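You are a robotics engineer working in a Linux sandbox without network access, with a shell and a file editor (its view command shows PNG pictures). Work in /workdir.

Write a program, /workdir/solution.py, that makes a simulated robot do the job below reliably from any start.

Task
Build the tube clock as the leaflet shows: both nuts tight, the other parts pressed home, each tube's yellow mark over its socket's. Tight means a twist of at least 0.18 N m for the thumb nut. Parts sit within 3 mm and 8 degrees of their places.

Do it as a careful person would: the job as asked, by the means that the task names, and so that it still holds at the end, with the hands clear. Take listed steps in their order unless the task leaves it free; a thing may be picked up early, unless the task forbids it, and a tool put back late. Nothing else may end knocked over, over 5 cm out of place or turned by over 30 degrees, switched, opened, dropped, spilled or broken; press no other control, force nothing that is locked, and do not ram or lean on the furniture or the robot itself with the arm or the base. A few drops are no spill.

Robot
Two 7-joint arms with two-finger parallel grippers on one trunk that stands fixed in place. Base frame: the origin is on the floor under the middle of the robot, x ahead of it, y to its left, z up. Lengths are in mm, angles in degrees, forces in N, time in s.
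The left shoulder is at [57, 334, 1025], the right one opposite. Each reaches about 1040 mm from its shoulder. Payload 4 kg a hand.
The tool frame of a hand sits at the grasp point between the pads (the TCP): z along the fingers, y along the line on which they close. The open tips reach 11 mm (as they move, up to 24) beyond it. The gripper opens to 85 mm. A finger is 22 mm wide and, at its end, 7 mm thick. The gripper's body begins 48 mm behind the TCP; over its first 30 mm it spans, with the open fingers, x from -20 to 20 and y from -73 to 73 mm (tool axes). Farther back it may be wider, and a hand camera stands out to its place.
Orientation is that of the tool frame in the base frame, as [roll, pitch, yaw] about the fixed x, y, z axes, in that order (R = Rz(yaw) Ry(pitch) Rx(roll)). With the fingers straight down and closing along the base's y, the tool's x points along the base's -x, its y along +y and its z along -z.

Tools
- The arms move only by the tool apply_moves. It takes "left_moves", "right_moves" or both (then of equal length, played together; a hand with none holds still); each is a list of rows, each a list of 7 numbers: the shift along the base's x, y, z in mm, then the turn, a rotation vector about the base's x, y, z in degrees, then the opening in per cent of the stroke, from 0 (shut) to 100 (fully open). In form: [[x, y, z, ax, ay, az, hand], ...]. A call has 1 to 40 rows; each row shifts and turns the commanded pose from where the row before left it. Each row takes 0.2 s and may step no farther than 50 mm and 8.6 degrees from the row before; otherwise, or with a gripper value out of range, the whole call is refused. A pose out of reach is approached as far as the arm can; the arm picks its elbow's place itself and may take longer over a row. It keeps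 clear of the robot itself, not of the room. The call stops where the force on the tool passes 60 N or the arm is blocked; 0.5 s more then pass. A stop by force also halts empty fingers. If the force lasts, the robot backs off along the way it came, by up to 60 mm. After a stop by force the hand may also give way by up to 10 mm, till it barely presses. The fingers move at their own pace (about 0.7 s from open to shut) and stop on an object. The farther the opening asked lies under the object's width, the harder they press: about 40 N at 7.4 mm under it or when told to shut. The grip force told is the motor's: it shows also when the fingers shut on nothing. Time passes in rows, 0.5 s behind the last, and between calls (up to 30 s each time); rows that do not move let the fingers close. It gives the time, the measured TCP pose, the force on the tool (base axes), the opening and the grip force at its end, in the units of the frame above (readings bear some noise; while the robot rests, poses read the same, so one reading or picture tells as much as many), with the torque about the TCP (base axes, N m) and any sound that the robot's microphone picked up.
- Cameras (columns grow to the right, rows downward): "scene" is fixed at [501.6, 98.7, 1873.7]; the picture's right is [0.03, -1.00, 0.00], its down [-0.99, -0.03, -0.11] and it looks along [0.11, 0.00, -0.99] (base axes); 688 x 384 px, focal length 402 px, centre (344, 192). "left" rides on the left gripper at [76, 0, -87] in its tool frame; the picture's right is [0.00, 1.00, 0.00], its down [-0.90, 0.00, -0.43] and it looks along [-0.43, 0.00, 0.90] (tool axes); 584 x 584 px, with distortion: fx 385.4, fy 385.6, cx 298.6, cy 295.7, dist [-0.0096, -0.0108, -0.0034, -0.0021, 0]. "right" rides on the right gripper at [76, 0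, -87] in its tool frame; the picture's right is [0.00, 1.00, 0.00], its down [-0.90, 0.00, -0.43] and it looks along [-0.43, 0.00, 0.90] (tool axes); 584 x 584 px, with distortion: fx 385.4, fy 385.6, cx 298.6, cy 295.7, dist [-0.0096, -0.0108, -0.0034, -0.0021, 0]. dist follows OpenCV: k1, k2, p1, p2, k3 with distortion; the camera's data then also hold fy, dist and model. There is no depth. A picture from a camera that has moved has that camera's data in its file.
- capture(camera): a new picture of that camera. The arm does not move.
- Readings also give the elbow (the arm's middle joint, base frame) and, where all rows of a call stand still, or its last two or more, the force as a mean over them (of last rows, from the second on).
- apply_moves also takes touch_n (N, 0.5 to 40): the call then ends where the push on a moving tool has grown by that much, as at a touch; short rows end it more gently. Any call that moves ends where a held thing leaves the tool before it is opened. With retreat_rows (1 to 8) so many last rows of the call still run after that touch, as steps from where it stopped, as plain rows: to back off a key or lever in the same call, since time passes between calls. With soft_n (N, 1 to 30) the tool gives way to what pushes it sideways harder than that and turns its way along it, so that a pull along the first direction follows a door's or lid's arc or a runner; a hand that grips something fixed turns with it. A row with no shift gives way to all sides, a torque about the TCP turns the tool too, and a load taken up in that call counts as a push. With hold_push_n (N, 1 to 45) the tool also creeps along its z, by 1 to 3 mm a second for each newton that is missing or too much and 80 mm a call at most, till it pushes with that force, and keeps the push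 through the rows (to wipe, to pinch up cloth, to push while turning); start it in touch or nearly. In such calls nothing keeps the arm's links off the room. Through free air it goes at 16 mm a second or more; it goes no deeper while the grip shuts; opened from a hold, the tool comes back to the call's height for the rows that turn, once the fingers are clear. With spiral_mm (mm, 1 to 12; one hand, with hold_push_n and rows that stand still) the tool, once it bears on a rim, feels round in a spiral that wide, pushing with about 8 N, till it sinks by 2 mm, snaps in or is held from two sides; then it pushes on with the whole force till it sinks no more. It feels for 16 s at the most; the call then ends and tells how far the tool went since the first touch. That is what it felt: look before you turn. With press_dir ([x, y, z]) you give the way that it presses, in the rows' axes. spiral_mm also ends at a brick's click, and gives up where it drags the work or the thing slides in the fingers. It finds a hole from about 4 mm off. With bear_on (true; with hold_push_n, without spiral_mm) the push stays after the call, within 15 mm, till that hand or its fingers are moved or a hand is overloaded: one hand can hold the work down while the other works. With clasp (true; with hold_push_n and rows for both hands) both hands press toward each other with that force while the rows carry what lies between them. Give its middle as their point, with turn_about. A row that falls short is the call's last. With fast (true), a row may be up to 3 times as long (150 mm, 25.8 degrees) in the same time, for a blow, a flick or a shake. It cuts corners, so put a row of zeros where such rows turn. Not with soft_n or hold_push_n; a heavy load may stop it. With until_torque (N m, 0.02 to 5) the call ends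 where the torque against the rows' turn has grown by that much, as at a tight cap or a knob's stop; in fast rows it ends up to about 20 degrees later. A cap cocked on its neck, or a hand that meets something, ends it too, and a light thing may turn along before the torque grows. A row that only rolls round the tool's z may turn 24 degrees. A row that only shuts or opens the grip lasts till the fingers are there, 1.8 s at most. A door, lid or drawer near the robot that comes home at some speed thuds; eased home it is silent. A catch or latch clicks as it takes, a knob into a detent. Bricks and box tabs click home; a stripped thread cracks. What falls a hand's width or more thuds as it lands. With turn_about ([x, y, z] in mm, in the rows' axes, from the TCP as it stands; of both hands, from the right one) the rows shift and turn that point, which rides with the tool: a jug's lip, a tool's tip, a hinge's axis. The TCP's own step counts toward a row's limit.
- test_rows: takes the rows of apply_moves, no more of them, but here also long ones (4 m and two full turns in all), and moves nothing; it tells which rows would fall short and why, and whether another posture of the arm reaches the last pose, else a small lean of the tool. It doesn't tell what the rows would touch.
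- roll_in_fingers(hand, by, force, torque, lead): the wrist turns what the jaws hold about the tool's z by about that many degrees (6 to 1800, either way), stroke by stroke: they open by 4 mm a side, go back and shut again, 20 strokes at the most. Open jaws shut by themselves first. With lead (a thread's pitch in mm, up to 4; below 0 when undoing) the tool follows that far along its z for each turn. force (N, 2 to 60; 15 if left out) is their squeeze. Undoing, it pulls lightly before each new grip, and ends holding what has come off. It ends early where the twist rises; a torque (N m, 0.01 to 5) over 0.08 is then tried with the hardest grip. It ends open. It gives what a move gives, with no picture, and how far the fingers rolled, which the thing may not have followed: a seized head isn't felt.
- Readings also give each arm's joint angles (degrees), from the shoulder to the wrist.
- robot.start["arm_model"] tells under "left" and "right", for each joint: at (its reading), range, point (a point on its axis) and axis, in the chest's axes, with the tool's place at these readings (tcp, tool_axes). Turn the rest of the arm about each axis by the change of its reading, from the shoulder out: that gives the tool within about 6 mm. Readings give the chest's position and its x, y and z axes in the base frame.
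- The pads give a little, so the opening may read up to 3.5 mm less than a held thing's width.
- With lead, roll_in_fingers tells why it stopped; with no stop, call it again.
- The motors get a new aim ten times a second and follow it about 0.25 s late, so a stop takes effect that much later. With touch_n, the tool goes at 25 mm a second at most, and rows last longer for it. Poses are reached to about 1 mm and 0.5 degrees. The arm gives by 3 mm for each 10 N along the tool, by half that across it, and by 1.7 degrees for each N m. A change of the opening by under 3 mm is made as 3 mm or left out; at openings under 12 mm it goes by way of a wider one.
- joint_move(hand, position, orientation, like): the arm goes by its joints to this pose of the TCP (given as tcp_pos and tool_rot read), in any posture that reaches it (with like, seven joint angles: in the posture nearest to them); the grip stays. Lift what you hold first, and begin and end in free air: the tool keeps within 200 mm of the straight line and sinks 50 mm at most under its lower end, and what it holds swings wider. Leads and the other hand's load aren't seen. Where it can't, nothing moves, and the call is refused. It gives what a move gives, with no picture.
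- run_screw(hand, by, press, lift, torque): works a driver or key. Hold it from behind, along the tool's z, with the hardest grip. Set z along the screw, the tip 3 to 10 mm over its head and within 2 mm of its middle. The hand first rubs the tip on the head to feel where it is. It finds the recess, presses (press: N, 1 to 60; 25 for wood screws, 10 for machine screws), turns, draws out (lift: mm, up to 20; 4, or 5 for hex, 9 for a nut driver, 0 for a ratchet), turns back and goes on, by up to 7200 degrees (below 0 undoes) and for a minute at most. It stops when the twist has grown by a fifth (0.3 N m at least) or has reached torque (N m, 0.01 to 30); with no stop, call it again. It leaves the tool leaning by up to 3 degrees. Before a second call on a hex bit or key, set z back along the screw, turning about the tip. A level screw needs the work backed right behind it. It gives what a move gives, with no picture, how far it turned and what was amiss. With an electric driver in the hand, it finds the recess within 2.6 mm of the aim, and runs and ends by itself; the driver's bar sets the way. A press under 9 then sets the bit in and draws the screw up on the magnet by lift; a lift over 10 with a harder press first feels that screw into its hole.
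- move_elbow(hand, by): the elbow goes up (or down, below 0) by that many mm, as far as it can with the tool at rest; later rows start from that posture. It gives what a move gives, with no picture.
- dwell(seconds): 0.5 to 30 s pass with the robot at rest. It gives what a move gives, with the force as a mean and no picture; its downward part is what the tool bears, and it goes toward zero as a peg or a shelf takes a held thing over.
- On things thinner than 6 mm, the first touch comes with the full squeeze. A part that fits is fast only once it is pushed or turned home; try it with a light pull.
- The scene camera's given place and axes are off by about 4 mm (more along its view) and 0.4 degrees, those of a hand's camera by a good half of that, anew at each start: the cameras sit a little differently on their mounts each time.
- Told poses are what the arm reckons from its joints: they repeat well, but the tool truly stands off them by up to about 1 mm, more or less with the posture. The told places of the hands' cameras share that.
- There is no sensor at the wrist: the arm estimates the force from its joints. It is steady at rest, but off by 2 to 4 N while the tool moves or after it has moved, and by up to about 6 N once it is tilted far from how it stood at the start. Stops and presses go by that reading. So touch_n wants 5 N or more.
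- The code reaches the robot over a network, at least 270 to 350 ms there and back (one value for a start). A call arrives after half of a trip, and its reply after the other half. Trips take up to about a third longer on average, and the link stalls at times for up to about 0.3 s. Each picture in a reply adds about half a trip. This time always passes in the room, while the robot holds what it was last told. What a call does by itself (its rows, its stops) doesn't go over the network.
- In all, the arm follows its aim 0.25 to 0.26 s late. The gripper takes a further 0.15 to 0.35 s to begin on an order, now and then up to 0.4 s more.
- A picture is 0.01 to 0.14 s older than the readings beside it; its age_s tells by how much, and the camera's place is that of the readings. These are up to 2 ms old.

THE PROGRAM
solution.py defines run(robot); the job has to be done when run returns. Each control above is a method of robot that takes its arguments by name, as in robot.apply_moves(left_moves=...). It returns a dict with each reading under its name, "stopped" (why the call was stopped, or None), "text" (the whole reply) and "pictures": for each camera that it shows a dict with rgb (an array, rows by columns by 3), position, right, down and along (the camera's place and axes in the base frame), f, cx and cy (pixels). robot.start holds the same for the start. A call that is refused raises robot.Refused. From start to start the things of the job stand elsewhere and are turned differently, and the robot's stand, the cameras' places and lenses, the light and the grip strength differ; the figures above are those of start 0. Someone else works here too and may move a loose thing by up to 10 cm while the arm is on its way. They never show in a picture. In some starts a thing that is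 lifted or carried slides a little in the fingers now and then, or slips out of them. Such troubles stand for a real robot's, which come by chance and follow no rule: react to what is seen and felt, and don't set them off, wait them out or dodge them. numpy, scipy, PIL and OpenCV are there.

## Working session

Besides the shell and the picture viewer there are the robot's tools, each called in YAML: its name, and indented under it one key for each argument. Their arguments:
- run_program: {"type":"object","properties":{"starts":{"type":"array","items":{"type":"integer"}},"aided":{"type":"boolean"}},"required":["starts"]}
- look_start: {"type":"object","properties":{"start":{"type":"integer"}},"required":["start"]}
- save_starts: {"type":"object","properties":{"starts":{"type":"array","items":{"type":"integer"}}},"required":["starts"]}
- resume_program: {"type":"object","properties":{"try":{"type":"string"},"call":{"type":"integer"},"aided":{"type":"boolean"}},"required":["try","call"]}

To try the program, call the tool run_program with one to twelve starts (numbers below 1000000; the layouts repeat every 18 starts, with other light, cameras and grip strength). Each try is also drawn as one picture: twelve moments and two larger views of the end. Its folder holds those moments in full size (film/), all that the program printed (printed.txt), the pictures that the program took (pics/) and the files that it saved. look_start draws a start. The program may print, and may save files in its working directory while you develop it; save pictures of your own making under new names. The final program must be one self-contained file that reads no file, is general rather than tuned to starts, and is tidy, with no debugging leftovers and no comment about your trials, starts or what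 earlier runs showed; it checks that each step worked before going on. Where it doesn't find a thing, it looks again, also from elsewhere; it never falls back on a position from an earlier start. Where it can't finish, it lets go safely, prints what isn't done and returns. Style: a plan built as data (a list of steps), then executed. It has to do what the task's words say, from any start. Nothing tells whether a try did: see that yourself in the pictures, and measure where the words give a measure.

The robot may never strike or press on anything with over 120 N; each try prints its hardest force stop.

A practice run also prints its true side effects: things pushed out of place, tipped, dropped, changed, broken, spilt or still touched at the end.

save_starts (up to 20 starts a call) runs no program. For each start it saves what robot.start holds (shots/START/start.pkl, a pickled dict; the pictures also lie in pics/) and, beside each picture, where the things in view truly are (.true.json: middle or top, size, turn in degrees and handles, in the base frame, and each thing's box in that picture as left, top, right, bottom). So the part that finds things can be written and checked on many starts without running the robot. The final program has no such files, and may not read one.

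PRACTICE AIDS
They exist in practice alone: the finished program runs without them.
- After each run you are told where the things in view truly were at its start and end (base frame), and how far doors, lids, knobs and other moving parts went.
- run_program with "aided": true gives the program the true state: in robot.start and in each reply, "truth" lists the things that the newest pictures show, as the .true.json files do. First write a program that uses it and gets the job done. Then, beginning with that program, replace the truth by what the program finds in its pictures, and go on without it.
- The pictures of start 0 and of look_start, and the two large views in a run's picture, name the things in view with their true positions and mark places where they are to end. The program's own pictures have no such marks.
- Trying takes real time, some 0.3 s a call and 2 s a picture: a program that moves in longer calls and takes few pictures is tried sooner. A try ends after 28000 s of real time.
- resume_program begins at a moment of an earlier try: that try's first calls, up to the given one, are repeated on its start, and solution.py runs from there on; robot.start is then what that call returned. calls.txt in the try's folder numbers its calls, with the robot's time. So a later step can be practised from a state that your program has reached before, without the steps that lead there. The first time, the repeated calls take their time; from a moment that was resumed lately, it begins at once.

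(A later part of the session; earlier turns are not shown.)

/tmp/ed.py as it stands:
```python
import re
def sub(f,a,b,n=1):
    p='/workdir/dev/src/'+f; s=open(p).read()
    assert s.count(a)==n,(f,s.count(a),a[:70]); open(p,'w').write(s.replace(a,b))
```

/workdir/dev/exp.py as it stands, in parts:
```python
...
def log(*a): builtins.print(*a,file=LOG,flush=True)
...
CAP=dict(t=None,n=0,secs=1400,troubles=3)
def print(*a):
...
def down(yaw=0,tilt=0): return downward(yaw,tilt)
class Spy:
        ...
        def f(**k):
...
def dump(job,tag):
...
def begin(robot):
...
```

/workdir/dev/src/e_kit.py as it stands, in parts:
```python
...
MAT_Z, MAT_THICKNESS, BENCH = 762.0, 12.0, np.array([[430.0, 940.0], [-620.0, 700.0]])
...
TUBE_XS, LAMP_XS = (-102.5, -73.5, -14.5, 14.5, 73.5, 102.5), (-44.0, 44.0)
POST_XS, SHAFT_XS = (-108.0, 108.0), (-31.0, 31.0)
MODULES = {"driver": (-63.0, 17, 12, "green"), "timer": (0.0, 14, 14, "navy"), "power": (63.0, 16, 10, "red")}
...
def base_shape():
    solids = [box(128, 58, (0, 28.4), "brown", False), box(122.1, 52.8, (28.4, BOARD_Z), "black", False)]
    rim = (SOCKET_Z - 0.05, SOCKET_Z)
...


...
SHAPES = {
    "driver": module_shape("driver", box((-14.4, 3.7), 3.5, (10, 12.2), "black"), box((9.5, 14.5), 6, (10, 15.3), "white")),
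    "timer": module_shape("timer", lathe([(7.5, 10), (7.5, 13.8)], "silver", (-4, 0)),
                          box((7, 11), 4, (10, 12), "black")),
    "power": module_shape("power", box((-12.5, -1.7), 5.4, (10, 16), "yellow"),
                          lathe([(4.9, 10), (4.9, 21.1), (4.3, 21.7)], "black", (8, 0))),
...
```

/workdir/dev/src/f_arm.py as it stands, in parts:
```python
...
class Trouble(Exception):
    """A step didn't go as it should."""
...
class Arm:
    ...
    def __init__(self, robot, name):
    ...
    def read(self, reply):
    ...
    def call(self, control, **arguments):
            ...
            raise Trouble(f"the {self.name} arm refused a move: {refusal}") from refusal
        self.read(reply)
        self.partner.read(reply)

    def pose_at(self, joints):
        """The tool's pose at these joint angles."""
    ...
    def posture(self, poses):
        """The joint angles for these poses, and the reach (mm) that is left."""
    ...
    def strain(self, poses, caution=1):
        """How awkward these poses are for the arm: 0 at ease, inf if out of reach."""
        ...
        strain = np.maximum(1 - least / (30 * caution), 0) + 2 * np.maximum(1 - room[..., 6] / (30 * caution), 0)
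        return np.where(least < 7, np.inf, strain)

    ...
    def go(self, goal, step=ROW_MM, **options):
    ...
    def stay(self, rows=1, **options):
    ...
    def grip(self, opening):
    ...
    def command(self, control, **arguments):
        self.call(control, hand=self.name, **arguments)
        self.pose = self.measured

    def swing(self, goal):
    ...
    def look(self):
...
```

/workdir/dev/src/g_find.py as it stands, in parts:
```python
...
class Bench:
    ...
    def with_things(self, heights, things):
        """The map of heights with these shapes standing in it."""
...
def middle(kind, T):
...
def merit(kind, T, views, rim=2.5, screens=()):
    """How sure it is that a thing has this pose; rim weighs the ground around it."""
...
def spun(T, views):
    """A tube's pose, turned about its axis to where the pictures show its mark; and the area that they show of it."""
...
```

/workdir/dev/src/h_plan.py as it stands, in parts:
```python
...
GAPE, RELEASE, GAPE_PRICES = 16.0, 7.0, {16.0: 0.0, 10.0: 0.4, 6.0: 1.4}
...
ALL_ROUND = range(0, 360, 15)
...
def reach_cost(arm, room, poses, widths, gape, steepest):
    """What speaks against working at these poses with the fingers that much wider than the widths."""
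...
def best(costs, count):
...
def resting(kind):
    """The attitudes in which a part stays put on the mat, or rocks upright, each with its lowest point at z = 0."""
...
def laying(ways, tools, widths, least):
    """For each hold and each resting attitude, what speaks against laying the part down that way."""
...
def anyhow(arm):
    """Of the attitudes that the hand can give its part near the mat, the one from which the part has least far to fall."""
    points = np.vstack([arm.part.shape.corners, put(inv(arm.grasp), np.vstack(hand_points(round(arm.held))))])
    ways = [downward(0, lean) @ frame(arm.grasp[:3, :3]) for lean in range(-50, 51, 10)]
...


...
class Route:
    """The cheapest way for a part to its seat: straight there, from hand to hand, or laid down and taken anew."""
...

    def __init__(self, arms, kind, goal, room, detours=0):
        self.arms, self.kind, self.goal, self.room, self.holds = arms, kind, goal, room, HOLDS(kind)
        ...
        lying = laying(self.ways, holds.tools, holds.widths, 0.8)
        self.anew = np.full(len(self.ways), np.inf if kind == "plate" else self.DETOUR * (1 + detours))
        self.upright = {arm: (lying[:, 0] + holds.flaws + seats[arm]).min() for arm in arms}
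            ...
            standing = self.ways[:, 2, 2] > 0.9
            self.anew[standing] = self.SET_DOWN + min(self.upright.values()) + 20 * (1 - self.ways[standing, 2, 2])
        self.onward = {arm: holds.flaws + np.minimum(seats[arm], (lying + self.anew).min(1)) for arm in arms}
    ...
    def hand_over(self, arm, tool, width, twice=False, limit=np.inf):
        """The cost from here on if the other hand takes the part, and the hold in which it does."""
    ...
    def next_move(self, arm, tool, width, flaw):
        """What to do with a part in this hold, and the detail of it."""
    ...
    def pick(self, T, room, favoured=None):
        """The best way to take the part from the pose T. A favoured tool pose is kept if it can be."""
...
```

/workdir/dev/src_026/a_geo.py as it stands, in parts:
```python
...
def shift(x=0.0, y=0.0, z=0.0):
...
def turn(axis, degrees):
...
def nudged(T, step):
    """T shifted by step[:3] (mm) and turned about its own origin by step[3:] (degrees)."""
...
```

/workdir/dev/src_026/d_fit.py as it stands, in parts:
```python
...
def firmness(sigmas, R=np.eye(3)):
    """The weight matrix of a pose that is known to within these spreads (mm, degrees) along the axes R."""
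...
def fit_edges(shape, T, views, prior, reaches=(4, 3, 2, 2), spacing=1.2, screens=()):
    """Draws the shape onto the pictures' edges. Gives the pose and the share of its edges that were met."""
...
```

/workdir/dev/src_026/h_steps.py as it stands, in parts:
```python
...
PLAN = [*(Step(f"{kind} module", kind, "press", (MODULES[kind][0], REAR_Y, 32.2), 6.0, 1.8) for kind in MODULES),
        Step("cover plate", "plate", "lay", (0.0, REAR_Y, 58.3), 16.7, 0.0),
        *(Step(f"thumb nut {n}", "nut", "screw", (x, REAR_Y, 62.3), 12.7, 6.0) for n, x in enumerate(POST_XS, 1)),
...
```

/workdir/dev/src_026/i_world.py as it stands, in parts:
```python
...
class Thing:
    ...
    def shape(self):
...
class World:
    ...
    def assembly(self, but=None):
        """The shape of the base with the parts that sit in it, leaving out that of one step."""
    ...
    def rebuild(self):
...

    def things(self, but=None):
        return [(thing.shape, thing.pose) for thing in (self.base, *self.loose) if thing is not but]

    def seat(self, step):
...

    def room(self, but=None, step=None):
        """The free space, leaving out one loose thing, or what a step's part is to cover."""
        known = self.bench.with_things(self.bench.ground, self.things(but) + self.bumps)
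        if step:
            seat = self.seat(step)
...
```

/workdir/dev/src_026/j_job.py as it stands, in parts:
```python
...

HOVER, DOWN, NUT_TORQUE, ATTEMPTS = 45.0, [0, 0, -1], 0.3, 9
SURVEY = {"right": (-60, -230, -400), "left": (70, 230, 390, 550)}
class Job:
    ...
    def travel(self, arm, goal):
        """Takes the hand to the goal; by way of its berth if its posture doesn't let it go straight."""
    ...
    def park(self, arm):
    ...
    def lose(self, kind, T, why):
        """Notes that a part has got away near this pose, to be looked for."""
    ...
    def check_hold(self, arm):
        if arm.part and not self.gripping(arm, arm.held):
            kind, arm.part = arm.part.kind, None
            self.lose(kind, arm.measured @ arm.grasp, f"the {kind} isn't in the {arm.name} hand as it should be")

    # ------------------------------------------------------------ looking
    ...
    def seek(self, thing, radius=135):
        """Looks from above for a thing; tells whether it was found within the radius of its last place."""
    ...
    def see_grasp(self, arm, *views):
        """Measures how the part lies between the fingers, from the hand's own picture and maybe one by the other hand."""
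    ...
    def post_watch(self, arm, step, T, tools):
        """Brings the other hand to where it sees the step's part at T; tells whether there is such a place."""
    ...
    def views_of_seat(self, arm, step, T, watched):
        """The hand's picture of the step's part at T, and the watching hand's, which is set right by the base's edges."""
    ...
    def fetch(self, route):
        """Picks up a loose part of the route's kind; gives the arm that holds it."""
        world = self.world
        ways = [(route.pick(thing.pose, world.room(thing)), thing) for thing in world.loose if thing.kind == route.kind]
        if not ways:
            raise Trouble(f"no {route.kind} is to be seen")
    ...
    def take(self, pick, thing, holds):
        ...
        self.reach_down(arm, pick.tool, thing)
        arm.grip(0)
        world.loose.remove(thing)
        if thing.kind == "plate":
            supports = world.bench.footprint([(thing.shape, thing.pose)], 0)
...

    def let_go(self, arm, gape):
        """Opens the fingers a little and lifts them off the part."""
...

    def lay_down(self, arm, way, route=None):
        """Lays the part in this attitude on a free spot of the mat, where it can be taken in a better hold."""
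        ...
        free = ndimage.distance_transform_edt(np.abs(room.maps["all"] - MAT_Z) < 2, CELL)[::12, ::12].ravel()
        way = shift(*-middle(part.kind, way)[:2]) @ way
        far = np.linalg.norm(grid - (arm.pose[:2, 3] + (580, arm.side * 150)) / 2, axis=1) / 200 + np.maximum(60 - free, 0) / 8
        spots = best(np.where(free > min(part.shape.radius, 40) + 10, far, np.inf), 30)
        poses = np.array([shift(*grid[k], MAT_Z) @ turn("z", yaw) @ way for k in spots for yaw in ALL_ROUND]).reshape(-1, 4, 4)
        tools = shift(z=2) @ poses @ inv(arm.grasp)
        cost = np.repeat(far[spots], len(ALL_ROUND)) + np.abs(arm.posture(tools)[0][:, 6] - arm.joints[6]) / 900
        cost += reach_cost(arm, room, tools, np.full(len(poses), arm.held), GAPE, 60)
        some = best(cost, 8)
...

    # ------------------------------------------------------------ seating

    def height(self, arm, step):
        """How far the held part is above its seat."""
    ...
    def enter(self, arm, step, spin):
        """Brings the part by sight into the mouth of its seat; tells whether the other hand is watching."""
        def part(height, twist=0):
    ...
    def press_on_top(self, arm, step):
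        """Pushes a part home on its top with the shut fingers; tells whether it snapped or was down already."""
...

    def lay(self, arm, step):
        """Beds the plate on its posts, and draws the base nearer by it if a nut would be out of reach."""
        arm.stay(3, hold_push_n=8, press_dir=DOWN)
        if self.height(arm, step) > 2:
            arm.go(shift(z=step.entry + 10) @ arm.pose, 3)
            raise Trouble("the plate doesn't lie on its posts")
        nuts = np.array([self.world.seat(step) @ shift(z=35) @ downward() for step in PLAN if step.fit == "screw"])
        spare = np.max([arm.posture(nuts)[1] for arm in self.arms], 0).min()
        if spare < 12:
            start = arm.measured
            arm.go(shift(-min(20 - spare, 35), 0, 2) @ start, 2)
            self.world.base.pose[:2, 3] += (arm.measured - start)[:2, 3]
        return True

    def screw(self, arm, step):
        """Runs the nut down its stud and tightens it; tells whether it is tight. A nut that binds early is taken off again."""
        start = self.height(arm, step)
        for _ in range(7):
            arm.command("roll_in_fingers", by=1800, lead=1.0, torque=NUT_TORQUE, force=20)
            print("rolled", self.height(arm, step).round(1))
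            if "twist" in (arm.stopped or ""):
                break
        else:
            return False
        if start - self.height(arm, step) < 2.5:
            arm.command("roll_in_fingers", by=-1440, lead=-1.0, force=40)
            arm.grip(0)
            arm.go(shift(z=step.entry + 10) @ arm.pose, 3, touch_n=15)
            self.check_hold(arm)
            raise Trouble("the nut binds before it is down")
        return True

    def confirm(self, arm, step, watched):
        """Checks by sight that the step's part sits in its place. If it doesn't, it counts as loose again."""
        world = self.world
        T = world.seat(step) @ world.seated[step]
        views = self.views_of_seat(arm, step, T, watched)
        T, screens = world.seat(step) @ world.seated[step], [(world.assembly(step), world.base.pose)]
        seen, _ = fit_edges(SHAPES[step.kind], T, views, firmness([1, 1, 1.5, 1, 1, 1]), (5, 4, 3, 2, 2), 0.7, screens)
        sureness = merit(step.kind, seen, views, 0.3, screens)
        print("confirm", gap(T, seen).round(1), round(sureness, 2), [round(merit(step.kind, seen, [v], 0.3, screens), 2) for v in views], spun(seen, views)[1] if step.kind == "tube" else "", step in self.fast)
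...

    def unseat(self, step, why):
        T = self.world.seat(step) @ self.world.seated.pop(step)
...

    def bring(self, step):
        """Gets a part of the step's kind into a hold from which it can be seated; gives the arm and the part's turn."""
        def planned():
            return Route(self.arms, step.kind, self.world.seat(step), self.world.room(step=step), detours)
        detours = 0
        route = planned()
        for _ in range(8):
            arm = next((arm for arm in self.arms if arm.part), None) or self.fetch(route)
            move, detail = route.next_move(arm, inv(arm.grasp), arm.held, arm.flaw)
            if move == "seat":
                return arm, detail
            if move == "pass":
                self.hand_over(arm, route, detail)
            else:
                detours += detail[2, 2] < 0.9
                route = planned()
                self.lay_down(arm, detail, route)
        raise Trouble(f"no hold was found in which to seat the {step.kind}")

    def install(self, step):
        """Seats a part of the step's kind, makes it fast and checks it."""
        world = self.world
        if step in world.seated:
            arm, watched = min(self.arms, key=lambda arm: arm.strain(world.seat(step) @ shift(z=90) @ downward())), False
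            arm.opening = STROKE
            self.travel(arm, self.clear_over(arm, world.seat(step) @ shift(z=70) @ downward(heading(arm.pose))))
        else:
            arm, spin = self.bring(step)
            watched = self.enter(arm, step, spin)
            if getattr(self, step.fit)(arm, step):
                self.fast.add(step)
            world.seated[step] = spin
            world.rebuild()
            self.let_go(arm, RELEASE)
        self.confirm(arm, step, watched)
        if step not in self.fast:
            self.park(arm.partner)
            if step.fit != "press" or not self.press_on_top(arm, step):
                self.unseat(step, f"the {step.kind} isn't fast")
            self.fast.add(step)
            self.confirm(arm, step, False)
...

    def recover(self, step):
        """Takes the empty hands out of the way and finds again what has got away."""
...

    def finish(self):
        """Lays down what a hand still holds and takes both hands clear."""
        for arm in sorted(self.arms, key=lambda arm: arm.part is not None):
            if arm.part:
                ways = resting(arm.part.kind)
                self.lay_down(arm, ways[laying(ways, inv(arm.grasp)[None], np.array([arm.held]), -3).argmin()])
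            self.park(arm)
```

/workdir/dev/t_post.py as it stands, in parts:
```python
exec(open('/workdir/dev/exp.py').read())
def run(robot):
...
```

```bash
cd /workdir && cat > /tmp/e2.py <<'E'
exec(open('/tmp/ed.py').read())
J='j_job.py'
sub(J,'''            kind, arm.part = arm.part.kind, None
            self.lose(''','''            kind, arm.part = arm.part.kind, None
            arm.stay(4)
            self.lose(''')
# fetch: strays first
sub(J,'''        ways = [(route.pick(thing.pose, world.room(thing)), thing) for thing in world.loose if thing.kind == route.kind]
''','''        things = world.strays(route.kind) or [thing for thing in world.loose if thing.kind == route.kind]
        ways = [(route.pick(thing.pose, world.room(thing)), thing) for thing in things]
''')
sub(J,'''        arm.grip(0)
        world.loose.remove(thing)
''','''        if thing.kind == "nut" and world.on_stud(thing):
            self.unscrew(arm)
        arm.grip(0)
        world.loose.remove(thing)
''')
sub(J,'''    def let_go(self, arm, gape):''','''    def unscrew(self, arm):
        """Turns a nut off its stud, and the hand back to where it began."""
        start = arm.pose
        arm.command("roll_in_fingers", by=-360, lead=-1.0, force=45)
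        for _ in range(5):
            arm.command("roll_in_fingers", by=-1800, lead=-1.0, force=20)
            if arm.stopped:
                break

    def let_go(self, arm, gape):''')
sub(J,'''        way = shift(*-middle(part.kind, way)[:2]) @ way
        far = np.linalg.norm(grid - (arm.pose[:2, 3] + (580, arm.side * 150)) / 2, axis=1) / 200 + np.maximum(60 - free, 0) / 8
''','''        way = shift(*-middle(part.kind, way)[:2]) @ way
        far = np.linalg.norm(grid - (arm.pose[:2, 3] + (580, arm.side * 150)) / 2, axis=1) / 200 + np.maximum(60 - free, 0) / 8
        if route:
            above = np.array([shift(*place, MAT_Z + 20) @ downward() for place in grid])
            strains = {other: np.minimum(other.strain(above, 2), 6) for other in self.arms}
            far += strains[arm] + np.min([strains[other] + min(route.upright[other], 20) for other in self.arms], 0)
''')
open('/tmp/x','w')
E
python3 /tmp/e2.py; grep -h -B2 -A5 "by=-" runs/0*/log.txt | cut -c1-220 | head -40
```

```text
(no output)
```

```bash
cd /workdir && cat > /tmp/e3.py <<'E'
exec(open('/tmp/ed.py').read())
J='j_job.py'
s=open('/workdir/dev/src/'+J).read()
def block(a,b,new):
    global s
    i=s.index(a); j=s.index(b,i) if b else len(s); s=s[:i]+new+s[j:]
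block('    def lay_down(self','    # ------------------------------------------------------------ seating','''    def free_spot(self, arm, way, route):
        """Where on the mat the held part can be laid in this attitude, and be taken again by the arm that needs it."""
        world, part = self.world, arm.part
        room, grid = world.room(), world.bench.grid[::12, ::12].reshape(-1, 2)
        free = ndimage.distance_transform_edt(np.abs(room.maps["all"] - MAT_Z) < 2, CELL)[::12, ::12].ravel()
        way = shift(*-middle(part.kind, way)[:2]) @ way
        far = np.linalg.norm(grid - (arm.pose[:2, 3] + (580, arm.side * 150)) / 2, axis=1) / 200 + np.maximum(60 - free, 0) / 8
        if route:
            above = np.array([shift(*place, MAT_Z + 20) @ downward() for place in grid])
            strains = {other: np.minimum(other.strain(above, 2), 6) for other in self.arms}
            far += strains[arm] + np.min([strains[other] + min(route.upright[other], 20) for other in self.arms], 0)
        spots = best(np.where(free > min(part.shape.radius, 40) + 10, far, np.inf), 30)
        poses = np.array([shift(*grid[k], MAT_Z) @ turn("z", yaw) @ way for k in spots for yaw in ALL_ROUND]).reshape(-1, 4, 4)
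        tools = shift(z=2) @ poses @ inv(arm.grasp)
        cost = np.repeat(far[spots], len(ALL_ROUND)) + np.abs(arm.posture(tools)[0][:, 6] - arm.joints[6]) / 900
        cost += reach_cost(arm, room, tools, np.full(len(poses), arm.held), GAPE, 60)
        some = best(cost, 8)
        if not len(some):
            raise Trouble(f"there is no place to lay the {part.kind} down")
        return poses[min(some, key=lambda k: cost[k] + (min(route.pick(poses[k], room).cost, 99) if route else 0))]

    def lay_down(self, arm, way, route=None):
        """Lays the held part on the mat in this attitude, or the plate back on its supports; gives the thing."""
        part = arm.part
        spot = part.pose if part.kind == "plate" else self.free_spot(arm, way, route)
        self.park(arm.partner)
        self.travel(arm, shift(z=15) @ spot @ inv(arm.grasp))
        self.see_grasp(arm, arm.look())
        arm.go(shift(z=6) @ spot @ inv(arm.grasp), 6, touch_n=8)
        arm.go(shift(z=-4) @ spot @ inv(arm.grasp), 1.5, touch_n=5)
        self.check_hold(arm)
        part.pose = spot
        self.world.loose.append(part)
        self.let_go(arm, RELEASE + 3)
        return part

''')
block('    def lay(self, arm, step)','    def unseat(self','''    def lay(self, arm, step):
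        """Beds the plate on its posts, and draws the base nearer by it if a nut would be out of reach."""
        arm.stay(3, hold_push_n=8, press_dir=DOWN)
        if self.height(arm, step) > 2:
            arm.go(shift(z=step.entry + 10) @ arm.pose, 3)
            raise Trouble("the plate doesn't lie on its posts")
        base = self.world.base
        limit, arm.pose = base.pose[0, 3] - BASE_PLAY, shift(z=-2) @ arm.pose
        for wanted in (12, 17, 17):
            nuts = np.array([self.world.seat(step) @ shift(z=35) @ downward() for step in PLAN if step.fit == "screw"])
            spare = np.max([arm.posture(nuts)[1] for arm in self.arms], 0).min()
            if spare > wanted or base.pose[0, 3] < limit + 4:
                break
            start = arm.measured
            arm.go(shift(-min(24 - spare, base.pose[0, 3] - limit), 0, start[2, 3] - arm.pose[2, 3]) @ arm.pose, 2)
            base.pose[:2, 3] += (arm.measured - start)[:2, 3]
        arm.go(arm.measured, 2)
        return True

    def screw(self, arm, step):
        """Runs the nut down its stud and tightens it; tells whether it got tight, and not before it was down."""
        turned = 0
        while turned < 4000:
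            turned += max(arm.command("roll_in_fingers", by=1800, lead=1.0, torque=NUT_TORQUE, force=20)["fingers rolled"], 300)
            print("rolled", turned, self.height(arm, step).round(1))
            if "twist" in (arm.stopped or ""):
                return turned > 1200
        return False

    def sits(self, arm, step, watched):
        """Whether the pictures show the step's part in its place, and a tube with its mark to the front."""
        world, spin = self.world, self.world.seated[step]
        views = self.views_of_seat(arm, step, world.seat(step) @ spin, watched)
        T, screens = world.seat(step) @ spin, [(world.assembly(step), world.base.pose)]
        seen, _ = fit_edges(SHAPES[step.kind], T, views, firmness([1, 1, 1.5, 1, 1, 1]), (5, 4, 3, 2, 2), 0.7, screens)
        sureness = merit(step.kind, seen, views, 0.3, screens)
        print("confirm", gap(T, seen).round(1), round(sureness, 2), *([gap(T, spun(seen, views)[0])[5].round(), spun(seen, views)[1].round()] if step.kind == "tube" else []), step in self.fast)
        if step.kind == "tube":
            marked, area = spun(seen, views)
            if area < 6 or not small(gap(T, marked), 3, 30):
                return False
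        return sureness > (0.5 if step.kind == "nut" else 0.25) and small(gap(T, seen), 3, 8)

    def confirm(self, arm, step, watched=None):
        """Checks that the step's part sits: from where the hands are, then from other sides. If not, it counts as loose."""
        if watched is not None and self.sits(arm, step, watched):
            return
        for arm in (arm, arm.partner):
            self.park(arm.partner)
            if self.post_watch(arm.partner, step, self.world.seat(step), [arm.partner.pose]) and self.sits(arm, step, False):
                return
        self.unseat(step, f"the {step.kind} isn't in its place")

''')
block('    def bring(self','    def recover(self','''    def bring(self, step):
        """Gets a part of the step's kind into a hold from which it can be seated; gives the arm and the part's turn."""
        def planned():
            return Route(self.arms, step.kind, self.world.seat(step), self.world.room(*self.world.strays(step.kind), step=step), laid)
        laid = 0
        route = planned()
        for _ in range(8):
            arm = next((arm for arm in self.arms if arm.part), None) or self.fetch(route)
            move, detail = route.next_move(arm, inv(arm.grasp), arm.held, arm.flaw)
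            if move == "seat":
                return arm, detail
            if move == "pass":
                self.hand_over(arm, route, detail)
            else:
                laid += 1
                route = planned()
                self.seek(self.lay_down(arm, detail, route))
        raise Trouble(f"no hold was found in which to seat the {step.kind}")

    def install(self, step):
        """Seats a part of the step's kind, makes it fast and checks it."""
        world = self.world
        arm, watched = min(self.arms, key=lambda arm: -arm.side * world.seat(step)[1, 3]), None
        if step not in world.seated:
            arm, spin = self.bring(step)
            watched = self.enter(arm, step, spin)
            if getattr(self, step.fit)(arm, step):
                self.fast.add(step)
            world.seated[step] = spin
            world.rebuild()
            self.let_go(arm, RELEASE)
        self.confirm(arm, step, watched)
        if step not in self.fast:
            self.park(arm.partner)
            if step.fit != "press" or not self.press_on_top(arm, step):
                self.unseat(step, f"the {step.kind} isn't fast")
            self.fast.add(step)
            self.confirm(arm, step)
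        self.park(arm.partner)

''')
block('    def finish(self',None,'''    def finish(self):
        """Lays down what a hand still holds and takes both hands clear."""
        for arm in 2 * sorted(self.arms, key=lambda arm: arm.part is not None):
            with contextlib.suppress(Trouble):
                if arm.part:
                    self.lay_down(arm, anyhow(arm))
                self.park(arm)
''')
s=s.replace('HOVER, DOWN, NUT_TORQUE, ATTEMPTS = 45.0, [0, 0, -1], 0.3, 9','HOVER, DOWN, NUT_TORQUE, BASE_PLAY, ATTEMPTS = 45.0, [0, 0, -1], 0.3, 40.0, 9')
open('/workdir/dev/src/'+J,'w').write(s)

sub('f_arm.py','''        self.read(reply)
        self.partner.read(reply)
''','''        self.read(reply)
        self.partner.read(reply)
        return reply
''')
sub('f_arm.py','''        self.call(control, hand=self.name, **arguments)
        self.pose = self.measured
''','''        reply = self.call(control, hand=self.name, **arguments)
        self.pose = self.measured
        return reply
''')
sub('f_arm.py','''        return np.where(least < 7, np.inf, strain)''','''        return np.where(least < 4, np.inf, strain + 2 * np.maximum(7 - least, 0))''')
P='h_plan.py'
sub(P,'def __init__(self, arms, kind, goal, room, detours=0):','def __init__(self, arms, kind, goal, room, laid=0):')
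sub(P,'self.DETOUR * (1 + detours))','self.DETOUR * (1 + laid))')
sub(P,'self.anew[standing] = self.SET_DOWN + min(','self.anew[standing] = self.SET_DOWN * (1 + laid) + min(')
sub(P,'''    """Of the attitudes that the hand can give its part near the mat, the one from which the part has least far to fall."""
''','''    """An attitude in which to lay the held part down: one that it rests in, or else the one with the least fall."""
    ways = resting(arm.part.kind)
    costs = laying(ways, inv(arm.grasp)[None], np.array([arm.held]), -1.0)[0]
    if np.isfinite(costs).any():
        return ways[costs.argmin()]
''')
W='i_world.py'
sub(W,'''    def things(self, but=None):
        return [(thing.shape, thing.pose) for thing in (self.base, *self.loose) if thing is not but]
''','''    def things(self, *but):
        return [(thing.shape, thing.pose) for thing in (self.base, *self.loose) if thing not in but]
''')
sub(W,'''    def room(self, but=None, step=None):
        """The free space, leaving out one loose thing, or what a step's part is to cover."""
        known = self.bench.with_things(self.bench.ground, self.things(but) + self.bumps)
''','''    def strays(self, kind):
        """The loose things of this kind that lie on the base."""
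        return [thing for thing in self.loose if thing.kind == kind
                and (np.abs(put(inv(self.base.pose), middle(kind, thing.pose))[:2]) < BASE_HALF).all()]

    def on_stud(self, thing):
        places = [self.seat(step)[:3, 3] for step in PLAN if step.fit == "screw"]
        return any(np.linalg.norm((thing.pose[:3, 3] - place) / (4, 4, 14)) < 1 for place in places)

    def room(self, *but, step=None):
        """The free space, leaving out some loose things, and what a step's part is to cover."""
        known = self.bench.with_things(self.bench.ground, self.things(*but) + self.bumps)
''')
sub('e_kit.py','solids = [box(128, 58, (0, 28.4), "brown", False)','solids = [box(*BASE_HALF, (0, 28.4), "brown", False)')
sub('e_kit.py','POST_XS, SHAFT_XS = (-108.0, 108.0), (-31.0, 31.0)','BASE_HALF, POST_XS, SHAFT_XS = (128.0, 58.0), (-108.0, 108.0), (-31.0, 31.0)')
E
python3 /tmp/e3.py && cat dev/test_stock.py dev/test_route.py
```

```text
exec(open('/workdir/dev/lib.py').read())
for n in map(int,sys.argv[1:]):
    t0=time.time()
    arms,S,C,T=survey_run(n); vs=[a.view(p['pic']) for a,p in S]
    w=World(); w.take_stock(vs,COUNTS); t1=time.time()
    pickle.dump((w.bench.__dict__|{'mat':w.bench.mat.points},w.base.pose,w.clutter,[(t.kind,t.pose,t.sureness) for t in w.loose]),open(f'/tmp/world{n}.pk','wb'))
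    s='%d %ds '%(n,t1-t0)
    for t in w.loose:
        tr=np.array([q['centre'] for q in T if t.kind in q['name']] or [middle(t.kind,t.pose)])
        e=np.linalg.norm(tr-middle(t.kind,t.pose),axis=1).min()
        if e>4 or t.sureness<0.7: s+=' %s%.0f(%.0f)'%(t.kind,100*t.sureness,e)
    print(s,len(w.loose),flush=True)
    r=w.room(); im=np.dstack([r.maps['known']-750,r.maps['known']-750,w.clutter-750])*3
    cv2.imwrite(f'/tmp/map{n}.png',np.clip(im[::-1,::-1],0,255).astype(np.uint8))
exec(open('/workdir/dev/lib.py').read())
for n in map(int,sys.argv[1:]):
    t0=time.time()
    R=glob.glob(f'/workdir/runs/0[01][019]_start{n}')[0]
    rb=Stub(pickle.load(open(R+'/start.pkl','rb'))); arms=[Arm(rb,'left'),Arm(rb,'right')]; arms[0].partner,arms[1].partner=arms[::-1]
    w=load_world(n); s=''; hard=[]; vs=''
    w.base.pose=frame(turn('z',-90)[:3,:3],(min(w.base.pose[0,3],690),w.base.pose[1,3],762))
    for t in w.loose:
        t.pose=w.facing(t.kind,t.pose)
        if t.kind!='rack' and t.kind!='lamp':
            u=put(t.pose,t.shape.hull); f=(u[:,2]-w.rest(t.kind)[w.bench.cells(u)]).min()
            if f<4: t.pose=shift(z=-f)@t.pose
    for st in PLAN:
        r=Route(arms,st.kind,w.seat(st),w.room(step=st))
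        c=[(*r.pick(t.pose,w.room(t)),t) for t in w.loose if t.kind==st.kind]
        cost,arm,k,_,gape,t=min(c,key=lambda x:x[0]); s+=' %s'%st.kind[:2]
        if cost>9: hard.append((st.kind,t.pose,cost,w.room(t).maps))
        w.loose.remove(t)
        if arm is None:
            s+='!!!%s'%middle(t.kind,t.pose)[:2].astype(int); t1=time.time()
            try: a_,A,B=shove(r,t.pose,w.room(t),w.bench); s+='push%s%s(%ds)'%(A[:3,3].round(),(B-A)[:2,3].round(),time.time()-t1)
            except Trouble: s+='NOPUSH'
        else:
          H=r.holds; s+='%.0f:%s%.0f'%(cost,arm.name[0].upper(),tilt(levelled(t.kind,t.pose)@H.tools[k]))
          s+={16:'',10:'g',6:'G'}[gape]+('p' if H.widths[k]<11.1 else 'e' if H.widths[k]==70 else '')
          for _ in range(5):
            m,d=r.next_move(arm,H.tools[k],H.widths[k],H.flaws[k])
            if m=='seat':
                s+='/%.0f'%tilt(H.tools[k]); P=w.seat(st)@shift(z=st.entry+6)@d; tl=P@H.tools[k]; t1=time.time(); arm.partner.joints[6]=20
                V=vantages(arm.partner,st.kind,P,[tl,shift(z=-14)@tl,shift(z=60)@tl],H.widths[k],(w.assembly(),w.base.pose),w.room())
                e=(V[0]@MOUNT)[:3,3]-P[:3,3] if V else None; vs+=' %s%s'%(st.kind[0],'%s%.0f/%.0f/%.0f'%(arm.partner.name[0].upper(),np.degrees(np.arctan2(-e[1],-e[0])),90-angle(e,UP),tilt(V[0])) if V else 'NONE'); break
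            if m=='pass':
                M=meeting(arm,t.kind,(H.tools[k],H.tools[d]),(H.widths[k],H.widths[d]),w.room()); arm=arm.partner; k=d; s+='>'+arm.name[0].upper()
                if M[2,3]>945: s+='^'
            else: s+='_' if d[2,2]>0.9 else '~'; break
        w.seated[st]=np.eye(4); w.rebuild()
        if cost<1.5 or st.kind=='tube' and cost<6.5: s=s[:s.rindex(' '+st.kind[:2])]+' .'
    pickle.dump(hard,open(f'/tmp/hard{n}.pk','wb'))
    print(n-18,round(time.time()-t0),s,'\n     ',vs if os.environ.get('V') else vs.count('NONE'),flush=True)
```

```bash
cd /workdir && export OMP_NUM_THREADS=1 OPENBLAS_NUM_THREADS=1 && (python3 dev/test_stock.py 18 19 20 21 22 23 24 25 26 > /tmp/s1.txt 2>&1 & python3 dev/test_stock.py 27 28 29 30 31 32 33 34 35 > /tmp/s2.txt 2>&1; wait); cat /tmp/s1.txt /tmp/s2.txt
```

```text
18 53s  18
19 48s  18
20 37s  18
21 39s  18
22 44s  tube92(5) power87(4) 18
23 39s  tube72(6) 18
24 37s  timer95(5) 18
25 36s  18
26 40s  nut66(3) 18
27 54s  18
28 43s  nut62(3) 18
29 43s  18
30 41s  18
31 38s  18
32 43s  18
33 39s  18
34 41s  tube68(4) 18
35 40s  18
```

```bash
cd /workdir && export OMP_NUM_THREADS=1 OPENBLAS_NUM_THREADS=1 && (timeout 570 python3 dev/test_route.py 18 19 20 21 22 23 24 25 26 > /tmp/r1.txt 2>&1 & timeout 570 python3 dev/test_route.py 27 28 29 30 31 32 33 34 35 > /tmp/r2.txt 2>&1; wait); cat /tmp/r1.txt /tmp/r2.txt | paste - - | cut -c1-260
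```

```text
0 14  dr5:R0_ ti12:R19>L_ . . . . . . . . . . . tu7:L15>R/0 tu17:L15g>R>L/0 tu19:L0>R/0 	      0
1 16  . . po8:R35g/0 . . . . . . . . . tu7:L15>R/0 tu9:L1>R^>L/0 tu8:L3>R>L^/0 tu9:L1>R^>L/7 	      0
2 14  . . po2:R8/8 . . . . . . . . . tu8:L2p>R/7 tu9:L3>R^>L/0 tu10:L3g>R/0 tu19:L1>R/0 	      0
3 13  dr7:R28>L/0 ti7:R8_ . . nu5:R2_ . . kn3:R4g/7 . . . . . . tu9:L1>R>L/8 tu19:L23>R/0 	      0
4 17  . . . . nu5:R6_ nu15:R1/0 . . . . . . . tu7:R17>L/0 tu17:L1e~ tu26:L30e>R^>L/0 	      0
5 15  . ti5:R15/15 po11:R19g>L/15 . . . . . . . . tu9:L16>R^>L/0 tu11:L1g>R>L^/0 tu19:L31e~ tu20:L0G>R>L^/0 tu21:L15g>R/0 	      0
6 22  dr3:L8/15 ti7:L15g_ . . . . . . . . . . . . tu16:R15e~ tu16:L0e>R>L/0 	      0
7 14  . ti4:R15/15 po12:R1>L/15 . nu5:R5_ nu8:L18g_ kn2:R15/15 . . . . . . tu8:L1gp>R/0 tu10:L15>R/0 tu16:L29>R>L/8 	      0
8 16  . . . . nu5:R2_ nu19:L23_ . . . . . . . . tu9:L1>R^>L/0 tu35:L17e>R^>L/0 	      0
9 18  . ti6:R7_ . . . . . . . . . tu7:L7>R/15 . tu9:L0>R^>L/0 tu9:R0>L>R/0 tu16:L0e~ 	      0
10 15  dr6:L20_ . . . nu5:R1_ nu21:R21G_ kn2:R15/15 kn13:R14~ . . . . . tu9:L15>R/0 tu10:L0Gp>R/0 tu17:L3e>R>L/7 	      0
11 14  dr6:R7_ ti5:R0_ po6:R15>L/0 . . . . . . . . . . . tu8:L0>R>L/0 tu21:L15G>R^>L/0 	      0
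12 12  . ti7:R6_ po5:R1_ . . . . . . . . . . . . tu7:L15>R/0 	      0
13 14  dr9:R23_ . . . . nu6:L7_ . . . . . . . tu9:L1>R^>L/0 tu9:L2g>R^>L/0 tu27:L30e>R>L/7 	      0
14 16  . . . . . . . . . . . . . tu8:L3>R>L/0 tu14:L15G>R>L/7 tu!!![597 322]push[600. 375. 789.][  -0. -130.](1s) 	      0
15 14  dr5:R0_ ti5:R1_ . . . nu18:L19_ . . . . . . tu7:L30>R/15 tu7:L29>R/7 tu16:L15e~ tu17:L15>R/0 	      0
16 19  dr3:L1G/0 . . . nu5:R5_ nu5:R13_ . . . . . . . tu9:L11>R>L/0 . tu19:L3>R/0 	      0
17 17  dr2:L8/7 . po18:R30g~ . . . . . . . . . . tu9:L2g>R>L/0 tu11:L15>R^>L/0 tu22:L15>R^>L/0 	      0
```

```bash
cd /workdir && cat > solution.py <<'E'
exec(open('/workdir/dev/exp.py').read())
def run(robot):
    job=begin(robot); S={s.name:s for s in PLAN}
    def do(name,f):
        dump(job,name); CAP.update(t=time.time(),n=0)
        try: f(); return True
        except Exception as e:
            log(traceback.format_exc()); builtins.print(name,repr(e)[:80]); CAP['t']=None; job.finish()
    if not do('plate',lambda:job.carry_out(S['cover plate'])): return
    if do('nut 1',lambda:job.carry_out(S['thumb nut 1'])):
        try: job.unseat(S['thumb nut 1'],'test')
        except Trouble: pass
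        do('redo',lambda:(job.recover(S['thumb nut 1']),job.carry_out(S['thumb nut 1'])))
    job.world.base.pose=nudged(job.world.base.pose,np.array([-40,60,0,0,0,8.]))
    do('nut 2',lambda:job.carry_out(S['thumb nut 2']))
    do('survey',job.survey)
    do('knob',lambda:job.carry_out(S['knob 1']))
    do('look',lambda:[job.confirm(job.arms[0],s) for s in list(job.world.seated)])
    job.finish()
E
```

```text
(no output)
```

run_program:
  starts: [5,7,10]
  aided: true

```text
start 5: the program ran to its end; ended at 1256 s after 237 calls; force stops 0; side effects: none; picture: runs/027_start5/film.png
truly, at the start (base frame, mm): cover plate middle [767.0, -220.0, 776.0], turned -90.0 degrees; driver module middle [583.0, -3.0, 770.0], turned 46.0 degrees; timer module middle [674.0, -140.0, 769.0], turned -106.0 degrees; power module middle [655.0, -384.0, 759.0], turned 25.0 degrees; thumb nut middle [560.0, -274.0, 769.0], turned -137.0 degrees; setting knob middle [636.0, -261.0, 770.0], turned 139.0 degrees; colon lamp middle [612.0, 264.0, 793.0], turned -90.0 degrees; thumb nut middle [574.0, -155.0, 769.0], turned 25.0 degrees; setting knob middle [626.0, -187.0, 770.0], turned 70.0 degrees; colon lamp middle [682.0, 264.0, 793.0], turned -90.0 degrees; number tube middle [790.0, 305.0, 772.0], turned -149.0 degrees; number tube middle [715.0, 296.0, 772.0], turned 3.0 degrees; number tube middle [822.0, 196.0, 767.0], turned -8.0 degrees; number tube middle [740.0, 238.0, 772.0], turned 5.0 degrees; number tube middle [584.0, 136.0, 772.0], turned -105.0 degrees; number tube middle [809.0, 476.0, 766.0], turned 39.0 degrees
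truly, at the end (base frame, mm): cover plate middle [710.0, 48.0, 822.0], turned -90.0 degrees; driver module middle [583.0, -3.0, 770.0], turned 46.0 degrees; timer module middle [674.0, -140.0, 769.0], turned -106.0 degrees; power module middle [655.0, -384.0, 759.0], turned 25.0 degrees; thumb nut middle [710.0, -59.0, 832.0], turned 65.0 degrees; setting knob middle [636.0, -261.0, 770.0], turned 139.0 degrees; thumb nut middle [711.0, 157.0, 832.0], turned -47.0 degrees; setting knob middle [711.0, 80.0, 835.0], turned 166.0 degrees; colon lamp middle [682.0, 264.0, 793.0], turned -90.0 degrees; number tube middle [790.0, 305.0, 772.0], turned -149.0 degrees; number tube middle [715.0, 296.0, 772.0], turned 3.0 degrees; number tube middle [825.0, 194.0, 766.0], turned -18.0 degrees; number tube middle [740.0, 238.0, 772.0], turned 5.0 degrees; number tube middle [584.0, 136.0, 772.0], turned -105.0 degrees; number tube middle [809.0, 477.0, 766.0], turned 36.0 degrees; blue press top middle [681.0, -443.0, 850.0], turned to 0.0 degrees (shut 0.0, open 20.0)
truly, parts that move: blue press top turns from 0 (shut) to 20 (open) degrees: 0 at the start, 0 to 0 on the way, 0 at the end
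/workdir/dev/src/d_look.py:130: RuntimeWarning: divide by zero encountered in divide
  u, v = (np.clip(q[:, k] / q[:, 2] + 0.5, 0, view.size[k] - 1).astype(np.int32) for k in (0, 1))

start 7: the program ran to its end; ended at 1313 s after 273 calls; force stops 0; side effects: none; picture: runs/027_start7/film.png
truly, at the start (base frame, mm): cover plate middle [767.0, -220.0, 776.0], turned -90.0 degrees; driver module middle [604.0, -69.0, 770.0], turned -153.0 degrees; timer module middle [578.0, -293.0, 769.0], turned 57.0 degrees; power module middle [625.0, -382.0, 760.0], turned 114.0 degrees; thumb nut middle [613.0, 12.0, 769.0], turned 83.0 degrees; setting knob middle [625.0, -241.0, 770.0], turned -124.0 degrees; colon lamp middle [612.0, 264.0, 793.0], turned -90.0 degrees; thumb nut middle [705.0, -123.0, 769.0], turned -136.0 degrees; setting knob middle [698.0, -343.0, 770.0], turned 94.0 degrees; colon lamp middle [682.0, 264.0, 793.0], turned -90.0 degrees; number tube middle [751.0, 364.0, 772.0], turned -137.0 degrees; number tube middle [855.0, 163.0, 760.0], turned -138.0 degrees; number tube middle [617.0, 74.0, 772.0], turned -94.0 degrees; number tube middle [775.0, 240.0, 772.0], turned -6.0 degrees; number tube middle [566.0, 163.0, 772.0], turned 13.0 degrees; number tube middle [585.0, 218.0, 772.0], turned 13.0 degrees
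truly, at the end (base frame, mm): cover plate middle [702.0, 49.0, 822.0], turned -90.0 degrees; driver module middle [597.0, -69.0, 770.0], turned -156.0 degrees; timer module middle [578.0, -293.0, 769.0], turned 57.0 degrees; power module middle [625.0, -382.0, 760.0], turned 114.0 degrees; thumb nut middle [605.0, 12.0, 769.0], turned 77.0 degrees; setting knob middle [625.0, -241.0, 770.0], turned -124.0 degrees; colon lamp middle [612.0, 264.0, 793.0], turned -90.0 degrees; thumb nut middle [703.0, 158.0, 836.0], turned 138.0 degrees; setting knob middle [703.0, 81.0, 835.0], turned -163.0 degrees; colon lamp middle [682.0, 264.0, 793.0], turned -90.0 degrees; number tube middle [751.0, 364.0, 772.0], turned -137.0 degrees; number tube middle [855.0, 163.0, 760.0], turned -138.0 degrees; number tube middle [589.0, 78.0, 772.0], turned -117.0 degrees; number tube middle [775.0, 240.0, 772.0], turned -6.0 degrees; number tube middle [566.0, 163.0, 772.0], turned 13.0 degrees; number tube middle [585.0, 218.0, 772.0], turned 13.0 degrees
redo Abort('time')
nut 2 Abort('troubles')

start 10: the program ran to its end; ended at 1412 s after 338 calls; force stops 0; side effects: nx timer on the floor; nx power on the floor; picture: runs/027_start10/film.png
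truly, at the start (base frame, mm): cover plate middle [767.0, -220.0, 776.0], turned -90.0 degrees; driver module middle [810.0, 47.0, 770.0], turned 104.0 degrees; timer module middle [563.0, -18.0, 769.0], turned 162.0 degrees; power module middle [558.0, -286.0, 773.0], turned -67.0 degrees; thumb nut middle [697.0, -273.0, 769.0], turned 64.0 degrees; setting knob middle [701.0, -397.0, 758.0], turned 11.0 degrees; colon lamp middle [612.0, 264.0, 793.0], turned -90.0 degrees; thumb nut middle [822.0, -35.0, 762.0], turned -72.0 degrees; setting knob middle [617.0, -310.0, 770.0], turned -31.0 degrees; colon lamp middle [682.0, 264.0, 793.0], turned -90.0 degrees; number tube middle [597.0, 183.0, 772.0], turned -107.0 degrees; number tube middle [654.0, 346.0, 772.0], turned -15.0 degrees; number tube middle [578.0, 434.0, 772.0], turned 142.0 degrees; number tube middle [759.0, 492.0, 760.0], turned -118.0 degrees; number tube middle [711.0, 327.0, 772.0], turned 173.0 degrees; number tube middle [680.0, 216.0, 772.0], turned -111.0 degrees
truly, at the end (base frame, mm): cover plate middle [688.0, 104.0, 826.0], turned -138.0 degrees; driver module middle [811.0, 47.0, 770.0], turned 104.0 degrees; power module middle [269.0, -106.0, 9.0], turned -167.0 degrees; thumb nut middle [769.0, 174.0, 839.0], turned 49.0 degrees; setting knob middle [701.0, -397.0, 758.0], turned 11.0 degrees; colon lamp middle [613.0, 264.0, 793.0], turned -90.0 degrees; thumb nut middle [823.0, -36.0, 760.0], turned -72.0 degrees; setting knob middle [614.0, -333.0, 770.0], turned -22.0 degrees; colon lamp middle [660.0, 305.0, 775.0], turned 175.0 degrees; number tube middle [581.0, 188.0, 772.0], turned -106.0 degrees; number tube middle [655.0, 346.0, 772.0], turned -3.0 degrees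; number tube middle [578.0, 435.0, 772.0], turned 142.0 degrees; number tube middle [759.0, 492.0, 760.0], turned -118.0 degrees; number tube middle [719.0, 327.0, 772.0], turned 4.0 degrees; number tube middle [680.0, 216.0, 772.0], turned -108.0 degrees; blue press top middle [681.0, -443.0, 850.0], turned to 0.0 degrees (shut 0.0, open 20.0)
truly, parts that move: blue press top turns from 0 (shut) to 20 (open) degrees: 0 at the start, 0 to 0 on the way, 0 at the end
redo Abort('time')
nut 2 Abort('troubles')
survey Trouble("the nut isn't in the left hand as it should be")
knob Abort('troubles')
look Trouble("the base isn't where it was")
```

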